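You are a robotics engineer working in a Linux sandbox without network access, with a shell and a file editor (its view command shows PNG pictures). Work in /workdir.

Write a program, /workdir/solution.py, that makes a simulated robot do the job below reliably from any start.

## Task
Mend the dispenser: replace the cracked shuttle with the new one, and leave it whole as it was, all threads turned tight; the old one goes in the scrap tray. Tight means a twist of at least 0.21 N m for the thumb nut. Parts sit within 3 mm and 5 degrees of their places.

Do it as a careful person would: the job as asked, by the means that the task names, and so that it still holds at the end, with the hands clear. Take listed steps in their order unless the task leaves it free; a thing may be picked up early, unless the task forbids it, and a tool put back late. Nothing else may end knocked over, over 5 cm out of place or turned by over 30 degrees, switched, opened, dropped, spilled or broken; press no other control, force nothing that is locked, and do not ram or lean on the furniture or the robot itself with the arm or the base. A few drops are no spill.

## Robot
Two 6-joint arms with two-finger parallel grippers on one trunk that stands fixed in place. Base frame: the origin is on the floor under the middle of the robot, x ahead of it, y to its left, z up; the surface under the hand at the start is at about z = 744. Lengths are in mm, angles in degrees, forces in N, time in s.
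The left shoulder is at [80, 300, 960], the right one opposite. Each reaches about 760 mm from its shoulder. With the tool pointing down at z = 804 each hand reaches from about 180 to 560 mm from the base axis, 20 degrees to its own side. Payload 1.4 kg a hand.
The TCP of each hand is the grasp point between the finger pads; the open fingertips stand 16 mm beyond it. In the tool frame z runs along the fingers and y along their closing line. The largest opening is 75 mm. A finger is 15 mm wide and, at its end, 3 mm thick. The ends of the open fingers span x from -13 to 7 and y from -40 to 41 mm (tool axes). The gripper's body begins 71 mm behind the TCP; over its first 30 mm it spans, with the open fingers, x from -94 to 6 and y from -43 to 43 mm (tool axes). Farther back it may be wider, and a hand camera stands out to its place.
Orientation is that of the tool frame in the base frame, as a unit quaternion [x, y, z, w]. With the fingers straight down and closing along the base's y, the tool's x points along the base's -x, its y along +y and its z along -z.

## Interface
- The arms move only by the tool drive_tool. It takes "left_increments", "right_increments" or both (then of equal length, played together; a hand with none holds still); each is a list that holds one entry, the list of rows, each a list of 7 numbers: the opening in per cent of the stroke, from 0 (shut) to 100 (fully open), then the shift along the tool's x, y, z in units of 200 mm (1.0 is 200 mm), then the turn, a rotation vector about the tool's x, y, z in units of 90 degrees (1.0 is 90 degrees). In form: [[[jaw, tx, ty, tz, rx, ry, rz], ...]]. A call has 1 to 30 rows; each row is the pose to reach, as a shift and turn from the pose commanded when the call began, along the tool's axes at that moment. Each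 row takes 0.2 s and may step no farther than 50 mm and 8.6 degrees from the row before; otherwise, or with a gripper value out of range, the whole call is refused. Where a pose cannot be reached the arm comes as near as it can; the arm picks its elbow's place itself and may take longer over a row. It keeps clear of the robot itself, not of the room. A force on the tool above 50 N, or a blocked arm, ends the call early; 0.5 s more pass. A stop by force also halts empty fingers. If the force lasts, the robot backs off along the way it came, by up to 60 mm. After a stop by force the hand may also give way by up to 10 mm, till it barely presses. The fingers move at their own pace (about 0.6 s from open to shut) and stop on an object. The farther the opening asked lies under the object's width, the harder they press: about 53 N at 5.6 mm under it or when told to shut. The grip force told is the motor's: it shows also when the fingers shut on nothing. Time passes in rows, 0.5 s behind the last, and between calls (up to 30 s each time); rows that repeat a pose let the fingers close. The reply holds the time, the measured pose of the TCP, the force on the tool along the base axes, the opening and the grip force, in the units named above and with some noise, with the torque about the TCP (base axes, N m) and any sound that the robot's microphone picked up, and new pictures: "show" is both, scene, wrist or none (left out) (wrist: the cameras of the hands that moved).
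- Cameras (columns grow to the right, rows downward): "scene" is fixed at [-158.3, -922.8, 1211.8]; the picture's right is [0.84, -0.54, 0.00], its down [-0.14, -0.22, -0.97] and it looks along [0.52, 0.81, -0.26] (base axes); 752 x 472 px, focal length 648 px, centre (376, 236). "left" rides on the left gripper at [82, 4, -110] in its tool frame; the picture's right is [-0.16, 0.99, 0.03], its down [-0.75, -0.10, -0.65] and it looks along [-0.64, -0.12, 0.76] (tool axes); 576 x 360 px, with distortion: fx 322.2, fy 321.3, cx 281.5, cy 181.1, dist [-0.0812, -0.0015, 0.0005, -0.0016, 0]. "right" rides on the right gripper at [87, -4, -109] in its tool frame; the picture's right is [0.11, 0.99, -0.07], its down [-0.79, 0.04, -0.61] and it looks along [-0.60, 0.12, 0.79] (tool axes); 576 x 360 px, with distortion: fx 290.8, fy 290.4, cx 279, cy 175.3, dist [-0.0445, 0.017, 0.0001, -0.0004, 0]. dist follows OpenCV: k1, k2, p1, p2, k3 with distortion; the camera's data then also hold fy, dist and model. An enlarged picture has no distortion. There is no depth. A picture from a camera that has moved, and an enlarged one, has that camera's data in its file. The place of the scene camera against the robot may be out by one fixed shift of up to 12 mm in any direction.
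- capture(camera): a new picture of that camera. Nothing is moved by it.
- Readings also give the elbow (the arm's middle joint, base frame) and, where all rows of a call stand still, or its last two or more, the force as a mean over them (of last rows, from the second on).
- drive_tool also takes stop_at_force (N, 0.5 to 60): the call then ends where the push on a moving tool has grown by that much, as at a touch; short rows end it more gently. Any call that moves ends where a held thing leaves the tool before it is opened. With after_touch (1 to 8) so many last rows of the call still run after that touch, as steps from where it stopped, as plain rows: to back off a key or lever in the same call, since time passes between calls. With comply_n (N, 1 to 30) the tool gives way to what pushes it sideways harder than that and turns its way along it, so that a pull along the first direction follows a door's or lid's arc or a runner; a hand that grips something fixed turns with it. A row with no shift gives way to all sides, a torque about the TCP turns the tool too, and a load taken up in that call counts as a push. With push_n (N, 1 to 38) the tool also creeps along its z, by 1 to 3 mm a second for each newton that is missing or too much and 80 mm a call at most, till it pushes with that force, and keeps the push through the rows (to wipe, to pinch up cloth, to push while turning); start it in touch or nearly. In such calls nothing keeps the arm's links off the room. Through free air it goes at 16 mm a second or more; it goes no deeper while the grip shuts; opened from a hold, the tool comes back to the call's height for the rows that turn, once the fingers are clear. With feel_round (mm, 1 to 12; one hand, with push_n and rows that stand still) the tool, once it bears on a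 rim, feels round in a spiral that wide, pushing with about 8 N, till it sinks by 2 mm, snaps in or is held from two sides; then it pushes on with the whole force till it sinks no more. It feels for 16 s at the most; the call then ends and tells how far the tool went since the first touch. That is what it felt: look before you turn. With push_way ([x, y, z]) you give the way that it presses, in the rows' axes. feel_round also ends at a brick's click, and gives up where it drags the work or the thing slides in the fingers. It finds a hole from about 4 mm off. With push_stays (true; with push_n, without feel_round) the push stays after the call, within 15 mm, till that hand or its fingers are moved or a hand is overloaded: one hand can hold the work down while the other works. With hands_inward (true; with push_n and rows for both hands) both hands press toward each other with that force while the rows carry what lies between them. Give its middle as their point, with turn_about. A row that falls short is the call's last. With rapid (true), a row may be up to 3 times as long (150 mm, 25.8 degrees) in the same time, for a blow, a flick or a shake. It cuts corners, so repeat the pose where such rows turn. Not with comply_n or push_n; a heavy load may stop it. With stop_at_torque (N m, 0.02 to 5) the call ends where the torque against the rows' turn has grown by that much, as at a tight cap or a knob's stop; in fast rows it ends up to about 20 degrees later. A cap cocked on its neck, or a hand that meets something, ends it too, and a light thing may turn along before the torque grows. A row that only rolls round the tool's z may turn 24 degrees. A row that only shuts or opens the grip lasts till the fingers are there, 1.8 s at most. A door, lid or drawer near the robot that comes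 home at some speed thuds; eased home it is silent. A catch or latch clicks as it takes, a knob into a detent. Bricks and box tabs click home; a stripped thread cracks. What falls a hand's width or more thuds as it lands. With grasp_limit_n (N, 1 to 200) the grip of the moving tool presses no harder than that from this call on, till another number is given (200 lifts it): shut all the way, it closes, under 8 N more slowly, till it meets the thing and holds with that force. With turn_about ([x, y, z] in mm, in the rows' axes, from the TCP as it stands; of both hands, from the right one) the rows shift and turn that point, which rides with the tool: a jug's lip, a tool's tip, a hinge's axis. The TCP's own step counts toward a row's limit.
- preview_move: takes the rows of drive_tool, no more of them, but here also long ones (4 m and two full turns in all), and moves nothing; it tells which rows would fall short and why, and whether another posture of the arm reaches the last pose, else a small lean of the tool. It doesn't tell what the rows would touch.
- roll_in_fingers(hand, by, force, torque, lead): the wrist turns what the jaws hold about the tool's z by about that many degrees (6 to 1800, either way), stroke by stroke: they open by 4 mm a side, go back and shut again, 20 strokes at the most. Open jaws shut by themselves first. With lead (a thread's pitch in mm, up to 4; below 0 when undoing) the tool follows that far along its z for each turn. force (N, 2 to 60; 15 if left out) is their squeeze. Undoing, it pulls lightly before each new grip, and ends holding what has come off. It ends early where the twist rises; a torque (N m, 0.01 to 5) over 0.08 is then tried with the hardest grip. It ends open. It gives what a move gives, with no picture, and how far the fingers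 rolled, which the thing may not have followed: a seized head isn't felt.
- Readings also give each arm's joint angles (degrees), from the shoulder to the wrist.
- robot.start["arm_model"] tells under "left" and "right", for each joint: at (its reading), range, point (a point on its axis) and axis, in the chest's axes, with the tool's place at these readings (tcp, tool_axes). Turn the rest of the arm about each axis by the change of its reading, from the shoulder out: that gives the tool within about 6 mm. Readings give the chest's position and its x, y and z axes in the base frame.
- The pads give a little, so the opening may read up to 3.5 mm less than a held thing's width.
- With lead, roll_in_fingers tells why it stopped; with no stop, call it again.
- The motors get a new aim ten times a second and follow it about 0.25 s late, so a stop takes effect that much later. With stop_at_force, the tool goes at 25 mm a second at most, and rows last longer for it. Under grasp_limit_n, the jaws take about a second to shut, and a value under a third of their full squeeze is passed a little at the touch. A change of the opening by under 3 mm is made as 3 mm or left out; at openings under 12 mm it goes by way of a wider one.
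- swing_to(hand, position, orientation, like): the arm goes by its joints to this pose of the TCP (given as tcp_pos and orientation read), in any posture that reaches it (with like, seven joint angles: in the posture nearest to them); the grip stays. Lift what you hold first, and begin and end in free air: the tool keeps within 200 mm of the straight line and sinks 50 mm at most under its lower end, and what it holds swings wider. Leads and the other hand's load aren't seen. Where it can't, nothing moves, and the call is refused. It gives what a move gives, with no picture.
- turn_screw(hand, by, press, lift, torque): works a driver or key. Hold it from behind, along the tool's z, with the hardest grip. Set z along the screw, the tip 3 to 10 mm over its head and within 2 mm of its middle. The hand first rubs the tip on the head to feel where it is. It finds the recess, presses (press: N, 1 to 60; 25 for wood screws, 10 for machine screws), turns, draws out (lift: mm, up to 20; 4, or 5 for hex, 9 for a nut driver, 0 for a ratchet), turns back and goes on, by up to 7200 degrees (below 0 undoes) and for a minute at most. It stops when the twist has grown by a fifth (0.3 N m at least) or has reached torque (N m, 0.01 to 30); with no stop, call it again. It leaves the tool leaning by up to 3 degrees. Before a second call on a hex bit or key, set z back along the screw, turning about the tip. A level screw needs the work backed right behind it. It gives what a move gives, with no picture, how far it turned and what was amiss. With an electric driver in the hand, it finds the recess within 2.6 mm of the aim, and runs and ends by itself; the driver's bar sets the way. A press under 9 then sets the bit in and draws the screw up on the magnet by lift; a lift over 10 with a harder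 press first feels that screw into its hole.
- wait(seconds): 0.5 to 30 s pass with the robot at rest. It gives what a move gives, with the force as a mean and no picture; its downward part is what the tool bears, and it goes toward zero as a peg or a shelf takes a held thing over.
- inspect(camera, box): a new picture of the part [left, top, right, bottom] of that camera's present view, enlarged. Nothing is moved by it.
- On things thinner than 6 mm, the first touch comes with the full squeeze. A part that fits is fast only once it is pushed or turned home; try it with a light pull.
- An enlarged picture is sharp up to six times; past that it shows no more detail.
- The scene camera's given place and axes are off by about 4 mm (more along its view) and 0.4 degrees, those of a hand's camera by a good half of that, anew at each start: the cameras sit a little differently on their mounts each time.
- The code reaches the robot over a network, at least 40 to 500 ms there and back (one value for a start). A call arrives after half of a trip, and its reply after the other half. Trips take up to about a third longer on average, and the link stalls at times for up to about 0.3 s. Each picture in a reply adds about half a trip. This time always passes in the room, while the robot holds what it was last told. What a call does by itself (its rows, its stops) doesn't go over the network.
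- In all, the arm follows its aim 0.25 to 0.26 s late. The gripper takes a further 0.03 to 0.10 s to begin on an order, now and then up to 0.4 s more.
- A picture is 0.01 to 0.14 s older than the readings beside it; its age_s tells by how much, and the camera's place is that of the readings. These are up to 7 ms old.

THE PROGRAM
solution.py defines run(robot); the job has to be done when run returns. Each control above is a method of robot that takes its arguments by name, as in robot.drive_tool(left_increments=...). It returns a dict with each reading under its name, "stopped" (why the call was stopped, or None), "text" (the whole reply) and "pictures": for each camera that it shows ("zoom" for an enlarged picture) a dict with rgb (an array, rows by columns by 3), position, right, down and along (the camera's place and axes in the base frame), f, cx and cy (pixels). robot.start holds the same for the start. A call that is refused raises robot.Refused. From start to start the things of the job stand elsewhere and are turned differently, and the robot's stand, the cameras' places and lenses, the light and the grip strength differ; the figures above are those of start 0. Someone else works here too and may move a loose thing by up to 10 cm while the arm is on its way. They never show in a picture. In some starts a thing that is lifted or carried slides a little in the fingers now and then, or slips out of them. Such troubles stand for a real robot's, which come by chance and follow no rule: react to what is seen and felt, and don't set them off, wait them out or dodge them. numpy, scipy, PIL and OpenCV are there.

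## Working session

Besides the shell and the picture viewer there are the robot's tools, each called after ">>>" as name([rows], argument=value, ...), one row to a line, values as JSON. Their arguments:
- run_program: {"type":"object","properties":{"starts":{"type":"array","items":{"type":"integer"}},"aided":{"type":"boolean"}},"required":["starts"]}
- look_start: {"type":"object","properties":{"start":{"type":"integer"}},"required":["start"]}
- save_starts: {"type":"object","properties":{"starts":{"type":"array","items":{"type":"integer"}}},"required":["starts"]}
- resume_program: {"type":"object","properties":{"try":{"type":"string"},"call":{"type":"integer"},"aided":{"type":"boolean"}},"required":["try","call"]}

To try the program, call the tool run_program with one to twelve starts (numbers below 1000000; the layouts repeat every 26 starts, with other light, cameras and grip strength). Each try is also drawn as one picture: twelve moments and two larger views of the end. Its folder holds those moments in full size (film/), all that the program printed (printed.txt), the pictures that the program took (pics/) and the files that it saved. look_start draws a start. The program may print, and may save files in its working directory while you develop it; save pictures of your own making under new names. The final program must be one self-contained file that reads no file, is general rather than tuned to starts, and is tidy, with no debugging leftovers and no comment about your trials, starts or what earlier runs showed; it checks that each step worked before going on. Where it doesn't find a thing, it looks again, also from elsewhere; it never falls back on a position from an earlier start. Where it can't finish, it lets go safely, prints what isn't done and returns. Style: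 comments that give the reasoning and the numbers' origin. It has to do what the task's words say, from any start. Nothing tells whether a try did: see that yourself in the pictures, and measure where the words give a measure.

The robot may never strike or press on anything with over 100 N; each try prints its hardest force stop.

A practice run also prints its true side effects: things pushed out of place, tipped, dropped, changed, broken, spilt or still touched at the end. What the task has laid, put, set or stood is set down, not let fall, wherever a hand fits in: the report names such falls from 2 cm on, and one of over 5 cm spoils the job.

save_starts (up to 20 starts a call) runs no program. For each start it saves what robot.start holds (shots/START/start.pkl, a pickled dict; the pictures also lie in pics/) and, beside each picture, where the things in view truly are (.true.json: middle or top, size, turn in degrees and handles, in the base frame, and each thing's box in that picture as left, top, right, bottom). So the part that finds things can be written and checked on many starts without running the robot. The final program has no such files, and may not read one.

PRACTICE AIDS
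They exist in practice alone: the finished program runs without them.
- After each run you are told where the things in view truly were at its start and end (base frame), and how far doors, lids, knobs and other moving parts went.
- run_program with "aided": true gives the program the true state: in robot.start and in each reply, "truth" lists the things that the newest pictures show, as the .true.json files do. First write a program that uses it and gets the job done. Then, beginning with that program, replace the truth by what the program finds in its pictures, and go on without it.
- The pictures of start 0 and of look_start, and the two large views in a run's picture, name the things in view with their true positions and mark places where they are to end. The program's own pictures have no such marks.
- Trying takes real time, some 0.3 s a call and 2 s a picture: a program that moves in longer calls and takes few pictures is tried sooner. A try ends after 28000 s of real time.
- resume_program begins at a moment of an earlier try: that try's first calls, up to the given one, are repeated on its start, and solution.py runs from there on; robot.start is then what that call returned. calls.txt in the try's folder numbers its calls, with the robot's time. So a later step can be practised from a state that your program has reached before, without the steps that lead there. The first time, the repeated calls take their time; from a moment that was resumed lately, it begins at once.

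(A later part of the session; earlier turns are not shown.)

>>> run_program(starts=[129,130,131,132,133,134,135,136,137,138,139,140], aided=true)

```text
start 129: the program ran to its end; ended at 646 s after 266 calls; force stops 0; side effects: none; picture: runs/024_start129/film.png
truly, at the start (base frame, mm): dispenser base middle [497.0, 146.0, 817.0], turned -112.0 degrees; shuttle middle [537.0, -97.0, 750.0], turned -156.0 degrees; guide plate middle [502.0, 144.0, 805.0], turned -112.0 degrees; pink hopper cone middle [502.0, 144.0, 815.0], turned -112.0 degrees; hopper tube middle [502.0, 144.0, 844.0], turned -112.0 degrees; top plate middle [502.0, 144.0, 889.0], turned -112.0 degrees; thumb nut middle [521.0, 190.0, 894.0], turned -112.0 degrees; thumb nut middle [483.0, 97.0, 894.0], turned -112.0 degrees; cracked shuttle middle [505.0, 142.0, 800.0], turned -112.0 degrees; scrap tray top [474.0, -245.0, 739.0], turned -97.0 degrees; scrap tray middle [474.0, -245.0, 749.0], turned -97.0 degrees; folded pink t-shirt middle [403.0, -636.0, 765.0], turned -93.0 degrees; folded pink t-shirt middle [406.0, -644.0, 745.0], turned -96.0 degrees; kit leaflet middle [706.0, -532.0, 869.0], turned 82.0 degrees; spinner leaflet middle [803.0, 359.0, 869.0], turned 86.0 degrees; dispenser leaflet middle [767.0, -79.0, 869.0], turned -94.0 degrees
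truly, at the end (base frame, mm): dispenser base middle [496.0, 146.0, 817.0], turned -112.0 degrees; shuttle middle [537.0, -97.0, 750.0], turned -156.0 degrees; guide plate middle [501.0, 143.0, 805.0], turned -112.0 degrees; pink hopper cone middle [501.0, 143.0, 815.0], turned -112.0 degrees; hopper tube middle [501.0, 143.0, 844.0], turned -113.0 degrees; top plate middle [501.0, 143.0, 889.0], turned -112.0 degrees; thumb nut middle [511.0, 169.0, 894.0], turned 74.0 degrees; thumb nut middle [490.0, 116.0, 894.0], turned 79.0 degrees; cracked shuttle middle [400.0, -69.0, 750.0], turned -126.0 degrees; scrap tray top [474.0, -245.0, 739.0], turned -97.0 degrees; folded pink t-shirt middle [403.0, -636.0, 765.0], turned -93.0 degrees; scrap tray middle [474.0, -245.0, 749.0], turned -97.0 degrees; folded pink t-shirt middle [406.0, -644.0, 745.0], turned -96.0 degrees
Trouble in scrapping the cracked shuttle: test drop.
Trouble in scrapping the cracked shuttle: the cracked shuttle isn't where it was.
Trouble in scrapping the cracked shuttle: the cracked shuttle isn't where it was.
Trouble in scrapping the cracked shuttle: the left arm stopped: it fell short.
Trouble in scrapping the cracked shuttle: the cracked shuttle isn't where it was.
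Trouble in scrapping the cracked shuttle: the cracked shuttle isn't where it was.
Trouble in scrapping the cracked shuttle: the cracked shuttle isn't where it was.
Not done scrapping the cracked shuttle

start 130: the program ran to its end; ended at 994 s after 471 calls; force stops 0; side effects: none; picture: runs/024_start130/film.png
truly, at the start (base frame, mm): dispenser base middle [520.0, 206.0, 829.0], turned -48.0 degrees; shuttle middle [540.0, 14.0, 760.0], turned 43.0 degrees; guide plate middle [524.0, 210.0, 818.0], turned -48.0 degrees; pink hopper cone middle [524.0, 210.0, 828.0], turned -48.0 degrees; hopper tube middle [524.0, 210.0, 858.0], turned -48.0 degrees; top plate middle [524.0, 210.0, 905.0], turned -48.0 degrees; thumb nut middle [489.0, 248.0, 910.0], turned -48.0 degrees; thumb nut middle [559.0, 172.0, 910.0], turned -48.0 degrees; cracked shuttle middle [526.0, 212.0, 812.0], turned -48.0 degrees; scrap tray top [512.0, -153.0, 749.0], turned -87.0 degrees; scrap tray middle [512.0, -153.0, 760.0], turned -87.0 degrees; folded pink t-shirt middle [516.0, -571.0, 774.0], turned -86.0 degrees; folded pink t-shirt middle [520.0, -578.0, 754.0], turned -89.0 degrees; spinner leaflet middle [796.0, 465.0, 873.0], turned 92.0 degrees
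truly, at the end (base frame, mm): dispenser base middle [519.0, 207.0, 829.0], turned -47.0 degrees; shuttle middle [525.0, 213.0, 812.0], turned -47.0 degrees; guide plate middle [523.0, 211.0, 818.0], turned -48.0 degrees; pink hopper cone middle [524.0, 211.0, 828.0], turned -47.0 degrees; hopper tube middle [524.0, 210.0, 858.0], turned -47.0 degrees; top plate middle [523.0, 211.0, 905.0], turned -48.0 degrees; thumb nut middle [506.0, 232.0, 910.0], turned -128.0 degrees; thumb nut middle [541.0, 192.0, 910.0], turned -138.0 degrees; cracked shuttle middle [511.0, -167.0, 764.0], turned -87.0 degrees; scrap tray top [512.0, -153.0, 749.0], turned -87.0 degrees; folded pink t-shirt middle [516.0, -571.0, 774.0], turned -86.0 degrees; folded pink t-shirt middle [520.0, -578.0, 754.0], turned -89.0 degrees
Trouble in scrapping the cracked shuttle: test drop.
Trouble in fitting the new shuttle: test drop.
Trouble in fitting the new shuttle: test drop.
Trouble in fitting the new shuttle: the new shuttle doesn't go into the channel.
Done; size 1.036 real 2070

start 131: the program ran to its end; ended at 799 s after 387 calls; force stops 0; side effects: none; picture: runs/024_start131/film.png
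truly, at the start (base frame, mm): dispenser base middle [506.0, 147.0, 816.0], turned -97.0 degrees; shuttle middle [642.0, 201.0, 752.0], turned 18.0 degrees; guide plate middle [511.0, 146.0, 805.0], turned -97.0 degrees; pink hopper cone middle [511.0, 146.0, 814.0], turned -97.0 degrees; hopper tube middle [511.0, 146.0, 842.0], turned -97.0 degrees; top plate middle [511.0, 146.0, 885.0], turned -97.0 degrees; thumb nut middle [517.0, 194.0, 890.0], turned -97.0 degrees; thumb nut middle [506.0, 99.0, 890.0], turned -97.0 degrees; cracked shuttle middle [514.0, 146.0, 800.0], turned -97.0 degrees; scrap tray top [542.0, -167.0, 742.0], turned -73.0 degrees; scrap tray middle [542.0, -167.0, 753.0], turned -73.0 degrees; folded pink t-shirt middle [499.0, -558.0, 768.0], turned -89.0 degrees; folded pink t-shirt middle [503.0, -565.0, 748.0], turned -91.0 degrees
truly, at the end (base frame, mm): dispenser base middle [506.0, 147.0, 816.0], turned -97.0 degrees; shuttle middle [509.0, 147.0, 800.0], turned -97.0 degrees; guide plate middle [512.0, 146.0, 805.0], turned -97.0 degrees; pink hopper cone middle [512.0, 146.0, 814.0], turned -97.0 degrees; hopper tube middle [511.0, 147.0, 842.0], turned -97.0 degrees; top plate middle [511.0, 147.0, 885.0], turned -97.0 degrees; thumb nut middle [475.0, 149.0, 808.0], turned -131.0 degrees; thumb nut middle [510.0, 126.0, 890.0], turned -27.0 degrees; cracked shuttle middle [538.0, -182.0, 756.0], turned -73.0 degrees; scrap tray top [542.0, -167.0, 742.0], turned -73.0 degrees; folded pink t-shirt middle [499.0, -558.0, 768.0], turned -89.0 degrees; folded pink t-shirt middle [503.0, -565.0, 748.0], turned -91.0 degrees
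Trouble in scrapping the cracked shuttle: test drop.
Trouble in fitting the new shuttle: test drop.
Trouble in fitting the new shuttle: the new shuttle lies otherwise than it seemed.
Trouble in fitting the new shuttle: test drop.
Trouble in fitting the new shuttle: the new shuttle isn't home.
Trouble in fitting the new shuttle: the new shuttle isn't home.
Trouble in fitting the new shuttle: the new shuttle isn't home.
Trouble in fitting the new shuttle: the new shuttle isn't home.
Not done fitting the new shuttle

start 132: the program ran to its end; ended at 786 s after 378 calls; force stops 0; side effects: none; picture: runs/024_start132/film.png
truly, at the start (base frame, mm): dispenser base middle [535.0, 145.0, 823.0], turned -127.0 degrees; shuttle middle [527.0, -105.0, 761.0], turned -94.0 degrees; guide plate middle [539.0, 142.0, 812.0], turned -127.0 degrees; pink hopper cone middle [539.0, 142.0, 821.0], turned -127.0 degrees; hopper tube middle [539.0, 142.0, 848.0], turned -127.0 degrees; top plate middle [539.0, 142.0, 890.0], turned -127.0 degrees; thumb nut middle [567.0, 179.0, 895.0], turned -127.0 degrees; thumb nut middle [511.0, 106.0, 895.0], turned -127.0 degrees; cracked shuttle middle [541.0, 141.0, 807.0], turned -127.0 degrees; scrap tray top [512.0, -236.0, 751.0], turned -87.0 degrees; scrap tray middle [512.0, -236.0, 762.0], turned -87.0 degrees; folded pink t-shirt middle [473.0, -671.0, 777.0], turned -88.0 degrees; spinner leaflet middle [779.0, 358.0, 870.0], turned 91.0 degrees; dispenser leaflet middle [776.0, -73.0, 870.0], turned -81.0 degrees; kit leaflet middle [773.0, -516.0, 870.0], turned 110.0 degrees
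truly, at the end (base frame, mm): dispenser base middle [530.0, 136.0, 823.0], turned -121.0 degrees; shuttle middle [535.0, 133.0, 807.0], turned -122.0 degrees; guide plate middle [535.0, 133.0, 812.0], turned -121.0 degrees; pink hopper cone middle [535.0, 133.0, 821.0], turned -120.0 degrees; hopper tube middle [535.0, 134.0, 848.0], turned -122.0 degrees; top plate middle [534.0, 134.0, 890.0], turned -121.0 degrees; thumb nut middle [549.0, 157.0, 895.0], turned -81.0 degrees; thumb nut middle [522.0, 111.0, 895.0], turned 2.0 degrees; cracked shuttle middle [512.0, -225.0, 765.0], turned 92.0 degrees; scrap tray top [512.0, -236.0, 751.0], turned -87.0 degrees; scrap tray middle [512.0, -236.0, 762.0], turned -87.0 degrees; folded pink t-shirt middle [473.0, -671.0, 777.0], turned -88.0 degrees
Trouble in scrapping the cracked shuttle: test drop.
Trouble in fitting the new shuttle: test drop.
Trouble in fitting the new shuttle: test drop.
Trouble in fitting the new shuttle: the new shuttle isn't where it was.
Trouble in fitting the new shuttle: the new shuttle isn't home.
Done; size 0.925 real 1585

start 133: the program ran to its end; ended at 580 s after 279 calls; force stops 0; side effects: none; picture: runs/024_start133/film.png
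truly, at the start (base frame, mm): dispenser base middle [532.0, 180.0, 813.0], turned -73.0 degrees; shuttle middle [535.0, -27.0, 746.0], turned -84.0 degrees; guide plate middle [537.0, 182.0, 801.0], turned -73.0 degrees; pink hopper cone middle [537.0, 182.0, 811.0], turned -73.0 degrees; hopper tube middle [537.0, 182.0, 840.0], turned -73.0 degrees; top plate middle [537.0, 182.0, 885.0], turned -73.0 degrees; thumb nut middle [522.0, 230.0, 891.0], turned -73.0 degrees; thumb nut middle [552.0, 134.0, 891.0], turned -73.0 degrees; cracked shuttle middle [540.0, 183.0, 796.0], turned -73.0 degrees; scrap tray top [537.0, -222.0, 735.0], turned -76.0 degrees; scrap tray middle [537.0, -222.0, 746.0], turned -76.0 degrees; folded pink t-shirt middle [544.0, -633.0, 761.0], turned -84.0 degrees; folded pink t-shirt middle [548.0, -640.0, 741.0], turned -87.0 degrees
truly, at the end (base frame, mm): dispenser base middle [531.0, 179.0, 813.0], turned -73.0 degrees; shuttle middle [442.0, 136.0, 763.0], turned -56.0 degrees; guide plate middle [537.0, 180.0, 801.0], turned -72.0 degrees; pink hopper cone middle [536.0, 180.0, 811.0], turned -73.0 degrees; hopper tube middle [536.0, 180.0, 840.0], turned -73.0 degrees; top plate middle [536.0, 181.0, 885.0], turned -73.0 degrees; thumb nut middle [528.0, 209.0, 891.0], turned -162.0 degrees; thumb nut middle [543.0, 157.0, 891.0], turned -124.0 degrees; cracked shuttle middle [533.0, -212.0, 750.0], turned -76.0 degrees; scrap tray top [538.0, -222.0, 735.0], turned -76.0 degrees; scrap tray middle [538.0, -222.0, 746.0], turned -76.0 degrees
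Trouble in scrapping the cracked shuttle: test drop.
Trouble in fitting the new shuttle: test drop.
Trouble in fitting the new shuttle: the new shuttle isn't where it was.
Trouble in fitting the new shuttle: the new shuttle lies otherwise than it seemed.
Trouble in fitting the new shuttle: the new shuttle lies otherwise than it seemed.
Trouble in fitting the new shuttle: the new shuttle lies otherwise than it seemed.
Trouble in fitting the new shuttle: the new shuttle lies otherwise than it seemed.
Trouble in fitting the new shuttle: the new shuttle lies otherwise than it seemed.
Not done fitting the new shuttle

start 134: the program ran to its end; ended at 792 s after 418 calls; force stops 0; side effects: mend shuttle on the floor; picture: runs/024_start134/film.png
truly, at the start (base frame, mm): dispenser base middle [466.0, 187.0, 820.0], turned -77.0 degrees; shuttle middle [391.0, -6.0, 751.0], turned 35.0 degrees; guide plate middle [471.0, 188.0, 809.0], turned -77.0 degrees; pink hopper cone middle [471.0, 188.0, 818.0], turned -77.0 degrees; hopper tube middle [471.0, 188.0, 849.0], turned -77.0 degrees; top plate middle [471.0, 188.0, 896.0], turned -77.0 degrees; thumb nut middle [459.0, 239.0, 901.0], turned -77.0 degrees; thumb nut middle [483.0, 138.0, 901.0], turned -77.0 degrees; cracked shuttle middle [474.0, 189.0, 803.0], turned -77.0 degrees; scrap tray top [478.0, -242.0, 739.0], turned -105.0 degrees; scrap tray middle [478.0, -242.0, 749.0], turned -105.0 degrees; folded pink t-shirt middle [393.0, -677.0, 765.0], turned -94.0 degrees; dispenser leaflet middle [764.0, -125.0, 874.0], turned -95.0 degrees; folded pink t-shirt middle [397.0, -685.0, 745.0], turned -96.0 degrees; spinner leaflet middle [805.0, 314.0, 874.0], turned 85.0 degrees
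truly, at the end (base frame, mm): dispenser base middle [463.0, 186.0, 820.0], turned -74.0 degrees; guide plate middle [469.0, 187.0, 809.0], turned -74.0 degrees; pink hopper cone middle [469.0, 187.0, 818.0], turned -74.0 degrees; hopper tube middle [469.0, 187.0, 849.0], turned -74.0 degrees; top plate middle [469.0, 187.0, 896.0], turned -74.0 degrees; thumb nut middle [463.0, 215.0, 901.0], turned 171.0 degrees; thumb nut middle [477.0, 162.0, 901.0], turned 154.0 degrees; cracked shuttle middle [481.0, -230.0, 755.0], turned -105.0 degrees; scrap tray top [478.0, -242.0, 739.0], turned -105.0 degrees; scrap tray middle [478.0, -242.0, 749.0], turned -105.0 degrees; folded pink t-shirt middle [393.0, -677.0, 765.0], turned -94.0 degrees; folded pink t-shirt middle [397.0, -685.0, 745.0], turned -96.0 degrees
Trouble in scrapping the cracked shuttle: test drop.
Trouble in scrapping the cracked shuttle: the cracked shuttle lies otherwise than it seemed.
Trouble in scrapping the cracked shuttle: the cracked shuttle lies otherwise than it seemed.
Trouble in scrapping the cracked shuttle: the cracked shuttle lies otherwise than it seemed.
Trouble in scrapping the cracked shuttle: the cracked shuttle lies otherwise than it seemed.
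Trouble in fitting the new shuttle: test drop.
Trouble in fitting the new shuttle: test drop.
Trouble in fitting the new shuttle: the new shuttle is nowhere to be seen.
Trouble in fitting the new shuttle: the new shuttle is nowhere to be seen.
Trouble in fitting the new shuttle: the new shuttle is nowhere to be seen.
Trouble in fitting the new shuttle: the new shuttle is nowhere to be seen.
Trouble in fitting the new shuttle: the new shuttle is nowhere to be seen.
Not done fitting the new shuttle

start 135: the program ran to its end; ended at 1403 s after 779 calls; force stops 0; side effects: none; picture: runs/024_start135/film.png
truly, at the start (base frame, mm): dispenser base middle [486.0, 252.0, 826.0], turned -143.0 degrees; shuttle middle [437.0, -6.0, 764.0], turned 146.0 degrees; guide plate middle [489.0, 248.0, 815.0], turned -143.0 degrees; pink hopper cone middle [489.0, 248.0, 824.0], turned -143.0 degrees; hopper tube middle [489.0, 248.0, 852.0], turned -143.0 degrees; top plate middle [489.0, 248.0, 894.0], turned -143.0 degrees; thumb nut middle [526.0, 276.0, 899.0], turned -143.0 degrees; thumb nut middle [451.0, 220.0, 899.0], turned -143.0 degrees; cracked shuttle middle [490.0, 245.0, 810.0], turned -143.0 degrees; scrap tray middle [540.0, -163.0, 765.0], turned -73.0 degrees; folded pink t-shirt middle [534.0, -556.0, 780.0], turned -83.0 degrees; folded pink t-shirt middle [539.0, -563.0, 760.0], turned -85.0 degrees; spinner leaflet middle [744.0, 496.0, 883.0], turned 96.0 degrees
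truly, at the end (base frame, mm): dispenser base middle [485.0, 251.0, 826.0], turned -143.0 degrees; shuttle middle [490.0, 244.0, 810.0], turned -142.0 degrees; guide plate middle [489.0, 247.0, 815.0], turned -143.0 degrees; pink hopper cone middle [489.0, 247.0, 824.0], turned -138.0 degrees; hopper tube middle [489.0, 247.0, 852.0], turned -142.0 degrees; top plate middle [489.0, 247.0, 894.0], turned -143.0 degrees; thumb nut middle [508.0, 259.0, 899.0], turned 129.0 degrees; thumb nut middle [473.0, 234.0, 899.0], turned 128.0 degrees; cracked shuttle middle [555.0, -173.0, 768.0], turned 106.0 degrees; scrap tray top [540.0, -163.0, 754.0], turned -73.0 degrees; folded pink t-shirt middle [534.0, -556.0, 780.0], turned -83.0 degrees; folded pink t-shirt middle [539.0, -563.0, 760.0], turned -85.0 degrees; scrap tray middle [540.0, -163.0, 765.0], turned -73.0 degrees
Trouble in scrapping the cracked shuttle: test drop.
Trouble in scrapping the cracked shuttle: the cracked shuttle has slipped out of the fingers.
Trouble in fitting the new shuttle: test drop.
Trouble in fitting the new shuttle: test drop.
Trouble in fitting the new shuttle: the new shuttle doesn't go into the channel.
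Trouble in fitting the new shuttle: the new shuttle doesn't go into the channel.
Trouble in fitting the new shuttle: the new shuttle doesn't go into the channel.
Trouble in fitting the new shuttle: the new shuttle doesn't go into the channel.
Done; size 0.923 real 2568

start 136: the program ran to its end; ended at 585 s after 239 calls; force stops 0; side effects: none; picture: runs/024_start136/film.png
truly, at the start (base frame, mm): dispenser base middle [536.0, 95.0, 812.0], turned -64.0 degrees; shuttle middle [355.0, 50.0, 748.0], turned -162.0 degrees; guide plate middle [541.0, 97.0, 801.0], turned -64.0 degrees; pink hopper cone middle [541.0, 97.0, 810.0], turned -64.0 degrees; hopper tube middle [541.0, 97.0, 839.0], turned -64.0 degrees; top plate middle [541.0, 97.0, 882.0], turned -64.0 degrees; thumb nut middle [519.0, 140.0, 887.0], turned -64.0 degrees; thumb nut middle [562.0, 54.0, 887.0], turned -64.0 degrees; cracked shuttle middle [543.0, 98.0, 796.0], turned -64.0 degrees; scrap tray top [476.0, -212.0, 737.0], turned -99.0 degrees; scrap tray middle [476.0, -212.0, 748.0], turned -99.0 degrees
truly, at the end (base frame, mm): dispenser base middle [534.0, 93.0, 812.0], turned -64.0 degrees; shuttle middle [355.0, 50.0, 748.0], turned -162.0 degrees; guide plate middle [539.0, 96.0, 801.0], turned -65.0 degrees; pink hopper cone middle [539.0, 96.0, 810.0], turned -65.0 degrees; hopper tube middle [539.0, 96.0, 839.0], turned -65.0 degrees; top plate middle [538.0, 96.0, 882.0], turned -65.0 degrees; thumb nut middle [549.0, 73.0, 887.0], turned -175.0 degrees; cracked shuttle middle [470.0, -209.0, 751.0], turned -95.0 degrees; scrap tray top [476.0, -212.0, 737.0], turned -99.0 degrees; scrap tray middle [476.0, -212.0, 748.0], turned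 -99.0 degrees; folded pink t-shirt middle [487.0, -633.0, 763.0], turned -84.0 degrees; folded pink t-shirt middle [491.0, -640.0, 743.0], turned -87.0 degrees
Trouble in scrapping the cracked shuttle: test drop.
Trouble in fitting the new shuttle: the new shuttle isn't where it was.
Trouble in fitting the new shuttle: the new shuttle isn't where it was.
Trouble in fitting the new shuttle: the new shuttle isn't where it was.
Trouble in fitting the new shuttle: the new shuttle isn't where it was.
Trouble in fitting the new shuttle: the new shuttle isn't where it was.
Trouble in fitting the new shuttle: the new shuttle isn't where it was.
Trouble in fitting the new shuttle: the new shuttle isn't where it was.
Not done fitting the new shuttle

start 137: the program ran to its end; ended at 901 s after 467 calls; force stops 0; side effects: mend nut on the floor; picture: runs/024_start137/film.png
truly, at the start (base frame, mm): dispenser base middle [532.0, 144.0, 824.0], turned -91.0 degrees; shuttle middle [482.0, -33.0, 754.0], turned -140.0 degrees; guide plate middle [537.0, 144.0, 812.0], turned -91.0 degrees; pink hopper cone middle [537.0, 144.0, 822.0], turned -91.0 degrees; hopper tube middle [537.0, 144.0, 853.0], turned -91.0 degrees; top plate middle [537.0, 144.0, 901.0], turned -91.0 degrees; thumb nut middle [539.0, 196.0, 907.0], turned -91.0 degrees; thumb nut middle [536.0, 91.0, 907.0], turned -91.0 degrees; cracked shuttle middle [541.0, 144.0, 806.0], turned -91.0 degrees; scrap tray top [514.0, -184.0, 741.0], turned -102.0 degrees; scrap tray middle [514.0, -184.0, 752.0], turned -102.0 degrees; folded pink t-shirt middle [482.0, -597.0, 768.0], turned -89.0 degrees; folded pink t-shirt middle [486.0, -605.0, 748.0], turned -92.0 degrees; kit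 leaflet middle [766.0, -482.0, 876.0], turned 103.0 degrees
truly, at the end (base frame, mm): dispenser base middle [530.0, 143.0, 824.0], turned -91.0 degrees; shuttle middle [539.0, 143.0, 806.0], turned -91.0 degrees; guide plate middle [537.0, 143.0, 812.0], turned -91.0 degrees; pink hopper cone middle [537.0, 143.0, 822.0], turned -92.0 degrees; hopper tube middle [537.0, 143.0, 853.0], turned -91.0 degrees; top plate middle [536.0, 144.0, 901.0], turned -91.0 degrees; thumb nut middle [536.0, 119.0, 907.0], turned 172.0 degrees; cracked shuttle middle [517.0, -182.0, 757.0], turned -113.0 degrees; scrap tray top [514.0, -184.0, 741.0], turned -102.0 degrees; folded pink t-shirt middle [482.0, -597.0, 768.0], turned -89.0 degrees; folded pink t-shirt middle [486.0, -605.0, 748.0], turned -92.0 degrees; scrap tray middle [514.0, -184.0, 752.0], turned -102.0 degrees
Trouble in scrapping the cracked shuttle: test drop.
Trouble in scrapping the cracked shuttle: the left arm stopped: stopped in row 3 (left hand): the held thing left the tool; the commanded pose is now the measured one.
Trouble in fitting the new shuttle: the new shuttle isn't seen in the fingers.
Trouble in fitting the new shuttle: test drop.
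Trouble in fitting the new shuttle: the new shuttle isn't seen in the fingers.
Done; size 1.051 real 1880

start 138: the program ran to its end; ended at 898 s after 398 calls; force stops 0; side effects: none; picture: runs/024_start138/film.png
truly, at the start (base frame, mm): dispenser base middle [453.0, 181.0, 827.0], turned -63.0 degrees; shuttle middle [396.0, 0.0, 757.0], turned -149.0 degrees; guide plate middle [458.0, 184.0, 815.0], turned -63.0 degrees; pink hopper cone middle [458.0, 184.0, 825.0], turned -63.0 degrees; hopper tube middle [458.0, 184.0, 856.0], turned -63.0 degrees; top plate middle [458.0, 184.0, 903.0], turned -63.0 degrees; thumb nut middle [434.0, 231.0, 909.0], turned -63.0 degrees; thumb nut middle [482.0, 138.0, 909.0], turned -63.0 degrees; cracked shuttle middle [461.0, 186.0, 809.0], turned -63.0 degrees; scrap tray top [406.0, -152.0, 745.0], turned -108.0 degrees; scrap tray middle [406.0, -152.0, 756.0], turned -108.0 degrees; folded pink t-shirt middle [319.0, -586.0, 771.0], turned -94.0 degrees; kit leaflet middle [616.0, -521.0, 877.0], turned 70.0 degrees; folded pink t-shirt middle [322.0, -593.0, 751.0], turned -97.0 degrees; spinner leaflet middle [736.0, 403.0, 877.0], turned 85.0 degrees; dispenser leaflet middle [692.0, -35.0, 877.0], turned -95.0 degrees
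truly, at the end (base frame, mm): dispenser base middle [452.0, 182.0, 827.0], turned -62.0 degrees; shuttle middle [460.0, 186.0, 809.0], turned -61.0 degrees; guide plate middle [457.0, 185.0, 815.0], turned -62.0 degrees; pink hopper cone middle [457.0, 185.0, 825.0], turned -62.0 degrees; hopper tube middle [457.0, 185.0, 856.0], turned -63.0 degrees; top plate middle [457.0, 185.0, 903.0], turned -62.0 degrees; thumb nut middle [444.0, 209.0, 909.0], turned 172.0 degrees; thumb nut middle [469.0, 162.0, 909.0], turned 170.0 degrees; cracked shuttle middle [413.0, -153.0, 761.0], turned -120.0 degrees; scrap tray top [406.0, -152.0, 745.0], turned -108.0 degrees; folded pink t-shirt middle [319.0, -586.0, 771.0], turned -94.0 degrees; folded pink t-shirt middle [322.0, -593.0, 751.0], turned -97.0 degrees; scrap tray middle [406.0, -152.0, 756.0], turned -108.0 degrees
Trouble in scrapping the cracked shuttle: test drop.
Trouble in fitting the new shuttle: test drop.
Trouble in fitting the new shuttle: test drop.
Trouble in fitting the new shuttle: the new shuttle isn't seen in the fingers.
Done; size 1.042 real 1626

start 139: the program ran to its end; ended at 500 s after 208 calls; force stops 0; side effects: mend cracked was dropped, not set down; picture: runs/024_start139/film.png
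truly, at the start (base frame, mm): dispenser base middle [461.0, 255.0, 830.0], turned -4.0 degrees; shuttle middle [582.0, 75.0, 764.0], turned -7.0 degrees; guide plate middle [462.0, 260.0, 819.0], turned -4.0 degrees; pink hopper cone middle [462.0, 260.0, 828.0], turned -4.0 degrees; hopper tube middle [462.0, 260.0, 857.0], turned -4.0 degrees; top plate middle [462.0, 260.0, 901.0], turned -4.0 degrees; thumb nut middle [413.0, 264.0, 906.0], turned -4.0 degrees; thumb nut middle [510.0, 256.0, 906.0], turned -4.0 degrees; cracked shuttle middle [462.0, 263.0, 813.0], turned -4.0 degrees; scrap tray top [425.0, 19.0, 753.0], turned -104.0 degrees; folded pink t-shirt middle [469.0, -579.0, 779.0], turned -88.0 degrees; folded pink t-shirt middle [473.0, -587.0, 759.0], turned -90.0 degrees; scrap tray middle [425.0, 19.0, 763.0], turned -104.0 degrees
truly, at the end (base frame, mm): dispenser base middle [461.0, 255.0, 830.0], turned -4.0 degrees; shuttle middle [474.0, 143.0, 779.0], turned 91.0 degrees; guide plate middle [461.0, 260.0, 819.0], turned -4.0 degrees; pink hopper cone middle [460.0, 261.0, 828.0], turned -4.0 degrees; hopper tube middle [460.0, 261.0, 857.0], turned -4.0 degrees; top plate middle [461.0, 261.0, 901.0], turned -4.0 degrees; thumb nut middle [435.0, 264.0, 906.0], turned -131.0 degrees; thumb nut middle [487.0, 260.0, 906.0], turned -135.0 degrees; cracked shuttle middle [413.0, 40.0, 768.0], turned -125.0 degrees; scrap tray top [425.0, 21.0, 753.0], turned -105.0 degrees; folded pink t-shirt middle [469.0, -579.0, 779.0], turned -88.0 degrees; folded pink t-shirt middle [473.0, -587.0, 759.0], turned -90.0 degrees
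Trouble in scrapping the cracked shuttle: test drop.
Trouble in fitting the new shuttle: the new shuttle has slid too far in the fingers.
Trouble in fitting the new shuttle: the two hands can't both get at the dispenser as it stands.
Trouble in fitting the new shuttle: the two hands can't both get at the dispenser as it stands.
Trouble in fitting the new shuttle: the two hands can't both get at the dispenser as it stands.
Trouble in fitting the new shuttle: the two hands can't both get at the dispenser as it stands.
Trouble in fitting the new shuttle: the two hands can't both get at the dispenser as it stands.
Trouble in fitting the new shuttle: the two hands can't both get at the dispenser as it stands.
Not done fitting the new shuttle

start 140: the program ran to its end; ended at 671 s after 395 calls; force stops 0; side effects: mend cracked was dropped, not set down; picture: runs/024_start140/film.png
truly, at the start (base frame, mm): dispenser base middle [503.0, 87.0, 830.0], turned -113.0 degrees; shuttle middle [544.0, -119.0, 763.0], turned 125.0 degrees; guide plate middle [508.0, 85.0, 819.0], turned -113.0 degrees; pink hopper cone middle [508.0, 85.0, 828.0], turned -113.0 degrees; hopper tube middle [508.0, 85.0, 858.0], turned -113.0 degrees; top plate middle [508.0, 85.0, 903.0], turned -113.0 degrees; thumb nut middle [528.0, 131.0, 908.0], turned -113.0 degrees; thumb nut middle [489.0, 39.0, 908.0], turned -113.0 degrees; cracked shuttle middle [511.0, 84.0, 813.0], turned -113.0 degrees; scrap tray top [569.0, -261.0, 752.0], turned -97.0 degrees; scrap tray middle [569.0, -261.0, 764.0], turned -97.0 degrees; spinner leaflet middle [808.0, 357.0, 887.0], turned 93.0 degrees
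truly, at the end (base frame, mm): dispenser base middle [500.0, 87.0, 830.0], turned -113.0 degrees; shuttle middle [544.0, -119.0, 763.0], turned 125.0 degrees; guide plate middle [505.0, 85.0, 819.0], turned -113.0 degrees; pink hopper cone middle [505.0, 85.0, 828.0], turned -113.0 degrees; hopper tube middle [505.0, 85.0, 858.0], turned -113.0 degrees; top plate middle [505.0, 84.0, 903.0], turned -113.0 degrees; thumb nut middle [514.0, 110.0, 908.0], turned 65.0 degrees; thumb nut middle [494.0, 62.0, 908.0], turned 112.0 degrees; cracked shuttle middle [185.0, 97.0, 61.0], turned -168.0 degrees; scrap tray top [569.0, -261.0, 752.0], turned -97.0 degrees
Trouble in scrapping the cracked shuttle: test drop.
Trouble in scrapping the cracked shuttle: the cracked shuttle is nowhere to be seen.
Trouble in scrapping the cracked shuttle: the cracked shuttle is nowhere to be seen.
Trouble in scrapping the cracked shuttle: the cracked shuttle is nowhere to be seen.
Trouble in scrapping the cracked shuttle: the cracked shuttle is nowhere to be seen.
Trouble in scrapping the cracked shuttle: the cracked shuttle is nowhere to be seen.
Trouble in scrapping the cracked shuttle: the cracked shuttle is nowhere to be seen.
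Not done scrapping the cracked shuttle
```

```bash
cd /workdir; for r in runs/024*; do echo $r $(grep RSS $r/log.txt); grep -E "DROP|TRUTH" $r/log.txt | tr -s ' ' | sed "s/dispenser base/base/; s/\.0//g; s/'//g" | paste - - | cut -c1-170; done
```

```text
runs/024_start129 RSS 244 cpu 90.11
 DROP cracked shuttle [ -38 -118.92 671] room 76.4	 TRUTH [(base, [496, 146, 817], -112, 0), (cracked shuttle, [394, 186, 765], -112, 14)]
runs/024_start130 RSS 242 cpu 92.44
 DROP cracked shuttle [ 34.1 -1424 50.4 ] room 1055	 TRUTH [(base, [519, 206, 829], -47, 0), (cracked shuttle, [417, 113, 772], -49, 11)]
 DROP new shuttle [ 1.8 -137.96 95.99] room 87.86	 TRUTH [(base, [519, 206, 829], -47, 0), (shuttle, [417, 79, 760], -56, 0)]
 DROP new shuttle [ -5.67 -1154 56.66] room 100.15	 TRUTH [(base, [519, 206, 829], -47, 0), (shuttle, [422, 131, 774], -63, 13)]
runs/024_start131 RSS 243 cpu 109.07
 DROP cracked shuttle [223.15 215 120.33] room 82.13	 TRUTH [(base, [506, 147, 816], -97, 0), (cracked shuttle, [497, -51, 753], -124, 90)]
 DROP new shuttle [-151.72 21.55 41.62] room 154.46	 TRUTH [(base, [506, 147, 816], -97, 0), (shuttle, [541, 293, 752], 79, 0)]
 DROP new shuttle [-197.15 21.73 24.72] room 1477	 TRUTH [(base, [506, 147, 816], -97, 0), (shuttle, [565, 339, 752], -159, 0)]
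runs/024_start132 RSS 243 cpu 82.34
 DROP cracked shuttle [149. -55.97 50.5 ] room 99.32	 TRUTH [(base, [532, 138, 823], -122, 0), (cracked shuttle, [390, 67, 761], 178, 0)]
 DROP new shuttle [156.4 -52.26 152.34] room 99.32	 TRUTH [(base, [532, 138, 823], -122, 0), (shuttle, [434, 36, 761], -74, 0)]
 DROP new shuttle [ 4.43 -72.97 49.73] room 160.44	 TRUTH [(base, [531, 138, 823], -122, 0), (shuttle, [446, 175, 776], -112, 16)]
runs/024_start133 RSS 243 cpu 86.8
 DROP cracked shuttle [ 333.55 -170.19 89.35] room 116.51	 TRUTH [(base, [531, 179, 813], -73, 0), (cracked shuttle, [452, -142, 746], -79, 0)]
 DROP new shuttle [ -1.3 -96.42 62.38] room 112.69	 TRUTH [(base, [531, 179, 813], -73, 0), (shuttle, [442, 136, 763], -56, 16)]
runs/024_start134 RSS 243 cpu 119.23
 DROP cracked shuttle [ 391.77 -167.6 606] room 131.79	 TRUTH [(base, [463, 186, 820], -74, 0), (cracked shuttle, [454, -203, 769], -114, 13)]
 DROP new shuttle [ 170.62 -151.97 42.1 ] room 72.33	 TRUTH [(base, [463, 186, 820], -74, 0), (shuttle, [369, -12, 751], -108, 0)]
 DROP new shuttle [ -3.55 -127.44 97.28] room 32.47	 TRUTH [(base, [463, 186, 820], -74, 0), (shuttle, [-23, 396, 11], 45, 0)]
runs/024_start135 RSS 243 cpu 142.27
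 DROP cracked shuttle [ 33.63 70.58 206.15] room 141.92	 TRUTH [(base, [486, 252, 826], -144, 0), (cracked shuttle, [587, 41, 763], -101, 179)]
 DROP new shuttle [ 27.38 -33.81 198.92] room 150.89	 TRUTH [(base, [486, 252, 826], -144, 0), (shuttle, [310, 282, 764], 51, 0)]
 DROP new shuttle [227.23 201.52 32.99] room 997	 TRUTH [(base, [486, 252, 826], -144, 0), (shuttle, [424, -52, 764], 148, 0)]
runs/024_start136 RSS 244 cpu 117.09
 DROP cracked shuttle [ 2398 -195.59 44.53] room 150.78	 TRUTH [(base, [534, 93, 812], -64, 0), (cracked shuttle, [470, -209, 751], -95, 0)]
runs/024_start137 RSS 243 cpu 113.44
 DROP cracked shuttle [ 42.69 -132.62 1289] room 633	 TRUTH [(base, [531, 144, 824], -91, 0), (cracked shuttle, [375, 101, 759], -1, 89)]
 DROP new shuttle [ -97 -136.13 49.85] room 59.21	 TRUTH [(base, [531, 144, 824], -91, 0), (shuttle, [365, 148, 755], 158, 90)]
 DROP new shuttle [ 55.86 -1397 100.95] room 57.3	 TRUTH [(base, [531, 144, 824], -91, 0), (shuttle, [375, 125, 755], 121, 90)]
runs/024_start138 RSS 244 cpu 90.89
 DROP cracked shuttle [ 162.17 -160.78 87.67] room 105.4	 TRUTH [(base, [452, 182, 827], -62, 0), (cracked shuttle, [346, -20, 768], -65, 9)]
 DROP new shuttle [ 107.46 -140.55 823] room 85.51	 TRUTH [(base, [452, 182, 827], -62, 0), (shuttle, [379, 5, 757], -126, 0)]
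 DROP new shuttle [ -5.24 -148.51 110.18] room 90.6	 TRUTH [(base, [452, 182, 827], -62, 0), (shuttle, [302, 125, 757], -111, 0)]
runs/024_start139 RSS 244 cpu 61.79
 DROP cracked shuttle [ -28.58 -242.31 125.48] room 1055	 TRUTH [(base, [461, 255, 830], -4, 0), (cracked shuttle, [413, 40, 768], -125, 0)]
 DROP new shuttle [ 0.51 -124.61 69.6 ] room 145.16	 TRUTH [(base, [461, 255, 830], -4, 0), (shuttle, [474, 143, 779], 91, 90)]
runs/024_start140 RSS 243 cpu 65.42
 DROP cracked shuttle [ 47.76 -115.86 103.24] room 34.38	 TRUTH [(base, [500, 87, 830], -113, 0), (cracked shuttle, [185, 97, 61], -168, 0)]
```

```bash
cd /workdir && for s in 130 131 132 135 137 138; do echo == $s; grep -E "STOP|NOSE|ENTER|GAP|TROUBLE|refine new|STEP 4" runs/024_start$s/log.txt | awk '/STEP 4/{p=1} p' | grep -B2 -A40 -m1 GAP | tr -s ' ' | head -$([ $s = 130 -o $s = 135 ] && echo 22 || echo 11); done
```

```text
== 130
 refine new shuttle 0.69 [ 1.04 -3.01 0.21 -0.12 -0.13 0.06]
 refine new shuttle 0.71 [ 2.65 -0.28 -0.6 0.32 -0.16 -1.68]
 GAP True 1.8
 refine new shuttle 0.86 [ 0.63 -0.24 0.39 0.27 -0.06 -0.27]
 STOP 0.42 [-1.92 0.08 0.58]
 NOSE -10 [ 3.83 -6.48 0.82]
 ENTER 1.8 2 [ 3.49 -4.11 -4.02]
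 ENTER 1.8 5 [-0.01 -4.85 -6.8 ]
 GAP True 1.77
 refine new shuttle 0.87 [-0.17 -0.6 0.21 -0.25 0.02 0.04]
 STOP 0.56 [-0.6 0.05 0.43]
 NOSE -10 [ 2.18 -6.5 1.09]
 ENTER 0.6 2 [ 3.34 -4.6 -5.2 ]
 ENTER 0.6 5 [ -2.23 -5.7 -10.94]
 GAP True 2.19
 refine new shuttle 0.78 [ 1.52 -0.37 0.15 -0.08 -0.1 -0.6 ]
 STOP 0.51 [-0.63 -0.02 -0.08]
 NOSE -10 [ 3.73 -6.65 2.84]
 ENTER 3.0 2 [ 3.88 -4.69 -3.76]
 GAP True 2.1
 refine new shuttle 0.85 [-1.04 0.25 -0.63 -0.01 0.05 0.39]
 STOP 0.56 [0.47 0.07 0.7 ]
== 131
 refine new shuttle 0.75 [ 0.11 -0.23 0.74 -0.33 0.08 0.15]
 refine new shuttle 0.6 [-0.82 -0.05 -1.14 0.49 -1.13 0.59]
 GAP True 0.36
 refine new shuttle 0.66 [-0.98 3.8 -0.01 0.01 -0.37 0.47]
 STOP 0.39 [0.45 0.19 1.22]
 NOSE -10 [ 3.46 -5.81 2.42]
 ENTER 1.8 2 [4.29 0.6 0.98]
 ENTER 1.8 5 [-5.26 3.85 1.94]
 ENTER 1.8 12 [-3.25 11.64 2.65]
 ENTER 1.8 20 [-2.86 18.33 1.45]
 refine new shuttle 0.66 [ 0.42 -3.19 0.95 -0.56 0. -0. ]
== 132
 refine new shuttle 0.93 [-1.45 -0.45 1.03 -0.28 -0.19 0.21]
 refine new shuttle 0.61 [-0.19 0.47 -2.3 1.04 -0.1 0.17]
 GAP True -0.16
 refine new shuttle 0.69 [ 0.03 0.54 1.01 -0.24 -0.07 0.21]
 STOP 0.54 [-0.27 0.14 1.03]
 NOSE 10 [-3.42 -5.85 0.88]
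 ENTER 1.8 2 [-4.73 1.77 2.74]
 ENTER 1.8 5 [1.19 4.67 2.43]
 TROUBLE fitting the new shuttle test drop
 refine new shuttle 0.35 [ 1.14 -0.11 0.06 -0.09 0. 0.41]
 TROUBLE fitting the new shuttle the new shuttle isn't where it was
== 135
 refine new shuttle 0.84 [ 0.25 -3.07 0.52 0.29 -0.06 -0.45]
 refine new shuttle 0.64 [-1.57 2.77 -2.2 1.3 0.35 0.45]
 GAP True 0.88
 refine new shuttle 0.77 [-1.56 -2.68 1.12 0.02 0.33 0.6 ]
 STOP 0.34 [-0.54 -0.04 -0.15]
 NOSE 10 [-3.67 -6.33 1.49]
 ENTER 1.8 2 [-3.46 -3.17 -0.05]
 ENTER 1.8 5 [-2.94 -3.04 0.45]
 GAP True 0.48
 refine new shuttle 0.85 [-1.25 0.58 0.29 -0.56 0.57 0.6 ]
 STOP 0.35 [-1.18 -0.02 0.09]
 NOSE 10 [-4.73 -5.44 1.26]
 ENTER 0.6 2 [-4.33 -3.22 -4.79]
 ENTER 0.6 5 [-2.82 -3.3 -4.06]
 GAP True 0.4
 refine new shuttle 0.75 [-0.59 -0.35 0.33 -0.33 0.07 0.2 ]
 STOP 0.59 [0.17 0.13 0.77]
 NOSE 10 [-4.89 -5.34 3.64]
 ENTER 3.0 2 [-2.66 -3.66 0.11]
 ENTER 3.0 5 [ 0.68 -3.74 -1.49]
 GAP True 0.77
 refine new shuttle 0.84 [-0.73 -1.12 -0.03 -0.42 0.13 0.3 ]
== 137
 refine new shuttle 0.77 [-1.28 -3.18 0.31 -0.1 -0.76 0.52]
 refine new shuttle 0.43 [-0.06 1.08 -1.13 1.06 -0.01 -0.11]
 GAP True 0.2
 refine new shuttle 0.36 [ 0.5 0.68 0.04 0.52 -1.1 -0.26]
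 TROUBLE fitting the new shuttle the new shuttle isn't seen in the fingers
 refine new shuttle 0.82 [-3.36 1.99 1.09 0.08 0.49 0.42]
 refine new shuttle 0.89 [-0.75 1.04 0.15 -0.19 0.56 -0.25]
 TROUBLE fitting the new shuttle test drop
 refine new shuttle 0.85 [-0.73 0.22 0.52 -0.03 0.18 0.92]
 refine new shuttle 0.88 [-1.26 1.06 -0.14 -0. -0.03 -0.66]
 refine new shuttle 0.73 [ 1.2 -1.35 0.89 0.19 -0.46 -0.01]
== 138
 refine new shuttle 0.75 [ 0.63 -1.51 0.8 -0.24 -0.42 0.05]
 refine new shuttle 0.55 [ 1.53 -5.72 -1.53 1.44 -0.16 -0.87]
 GAP True -0.23
 refine new shuttle 0.49 [ 0.96 -0.44 1.13 -1.03 -0.37 -0.16]
 STOP 0.55 [-4.03 0.15 1.27]
 NOSE 10 [-3.52 -6.64 1.23]
 ENTER 1.8 2 [-3.44 -1.38 0.86]
 ENTER 1.8 5 [ 0.95 -0.28 0.23]
 ENTER 1.8 12 [-0.56 -2.73 -6.16]
 GAP True 0.09
 refine new shuttle 0.37 [ 0.13 -0.98 0.29 -0.77 -0.06 0.19]
```

```bash
cd /workdir && ls && wc -l lib/*.py && ls tries 2>/dev/null | tail -5; ls -d */ ; cat /tmp/cfg.py /tmp/cfg2.py
```

```text
lib
old
pics
runs
shots
solution.py
src
start0
summ.py
tools
   156 lib/a_geometry.py
   187 lib/b_shapes.py
   227 lib/c_vision.py
   261 lib/d_arm.py
    57 lib/debug.py
   136 lib/e_room.py
   143 lib/f_find.py
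   360 lib/g_scene.py
   204 lib/h_handling.py
   259 lib/i_nuts.py
   481 lib/j_job.py
  2471 total
lib/
old/
pics/
runs/
shots/
src/
start0/
tools/
CFG['only']=None
CFG['only']=[0,1,2,3,4]
CFG['drops']={'cracked shuttle':(80,600,1),'new shuttle':(40,550,2)}
```

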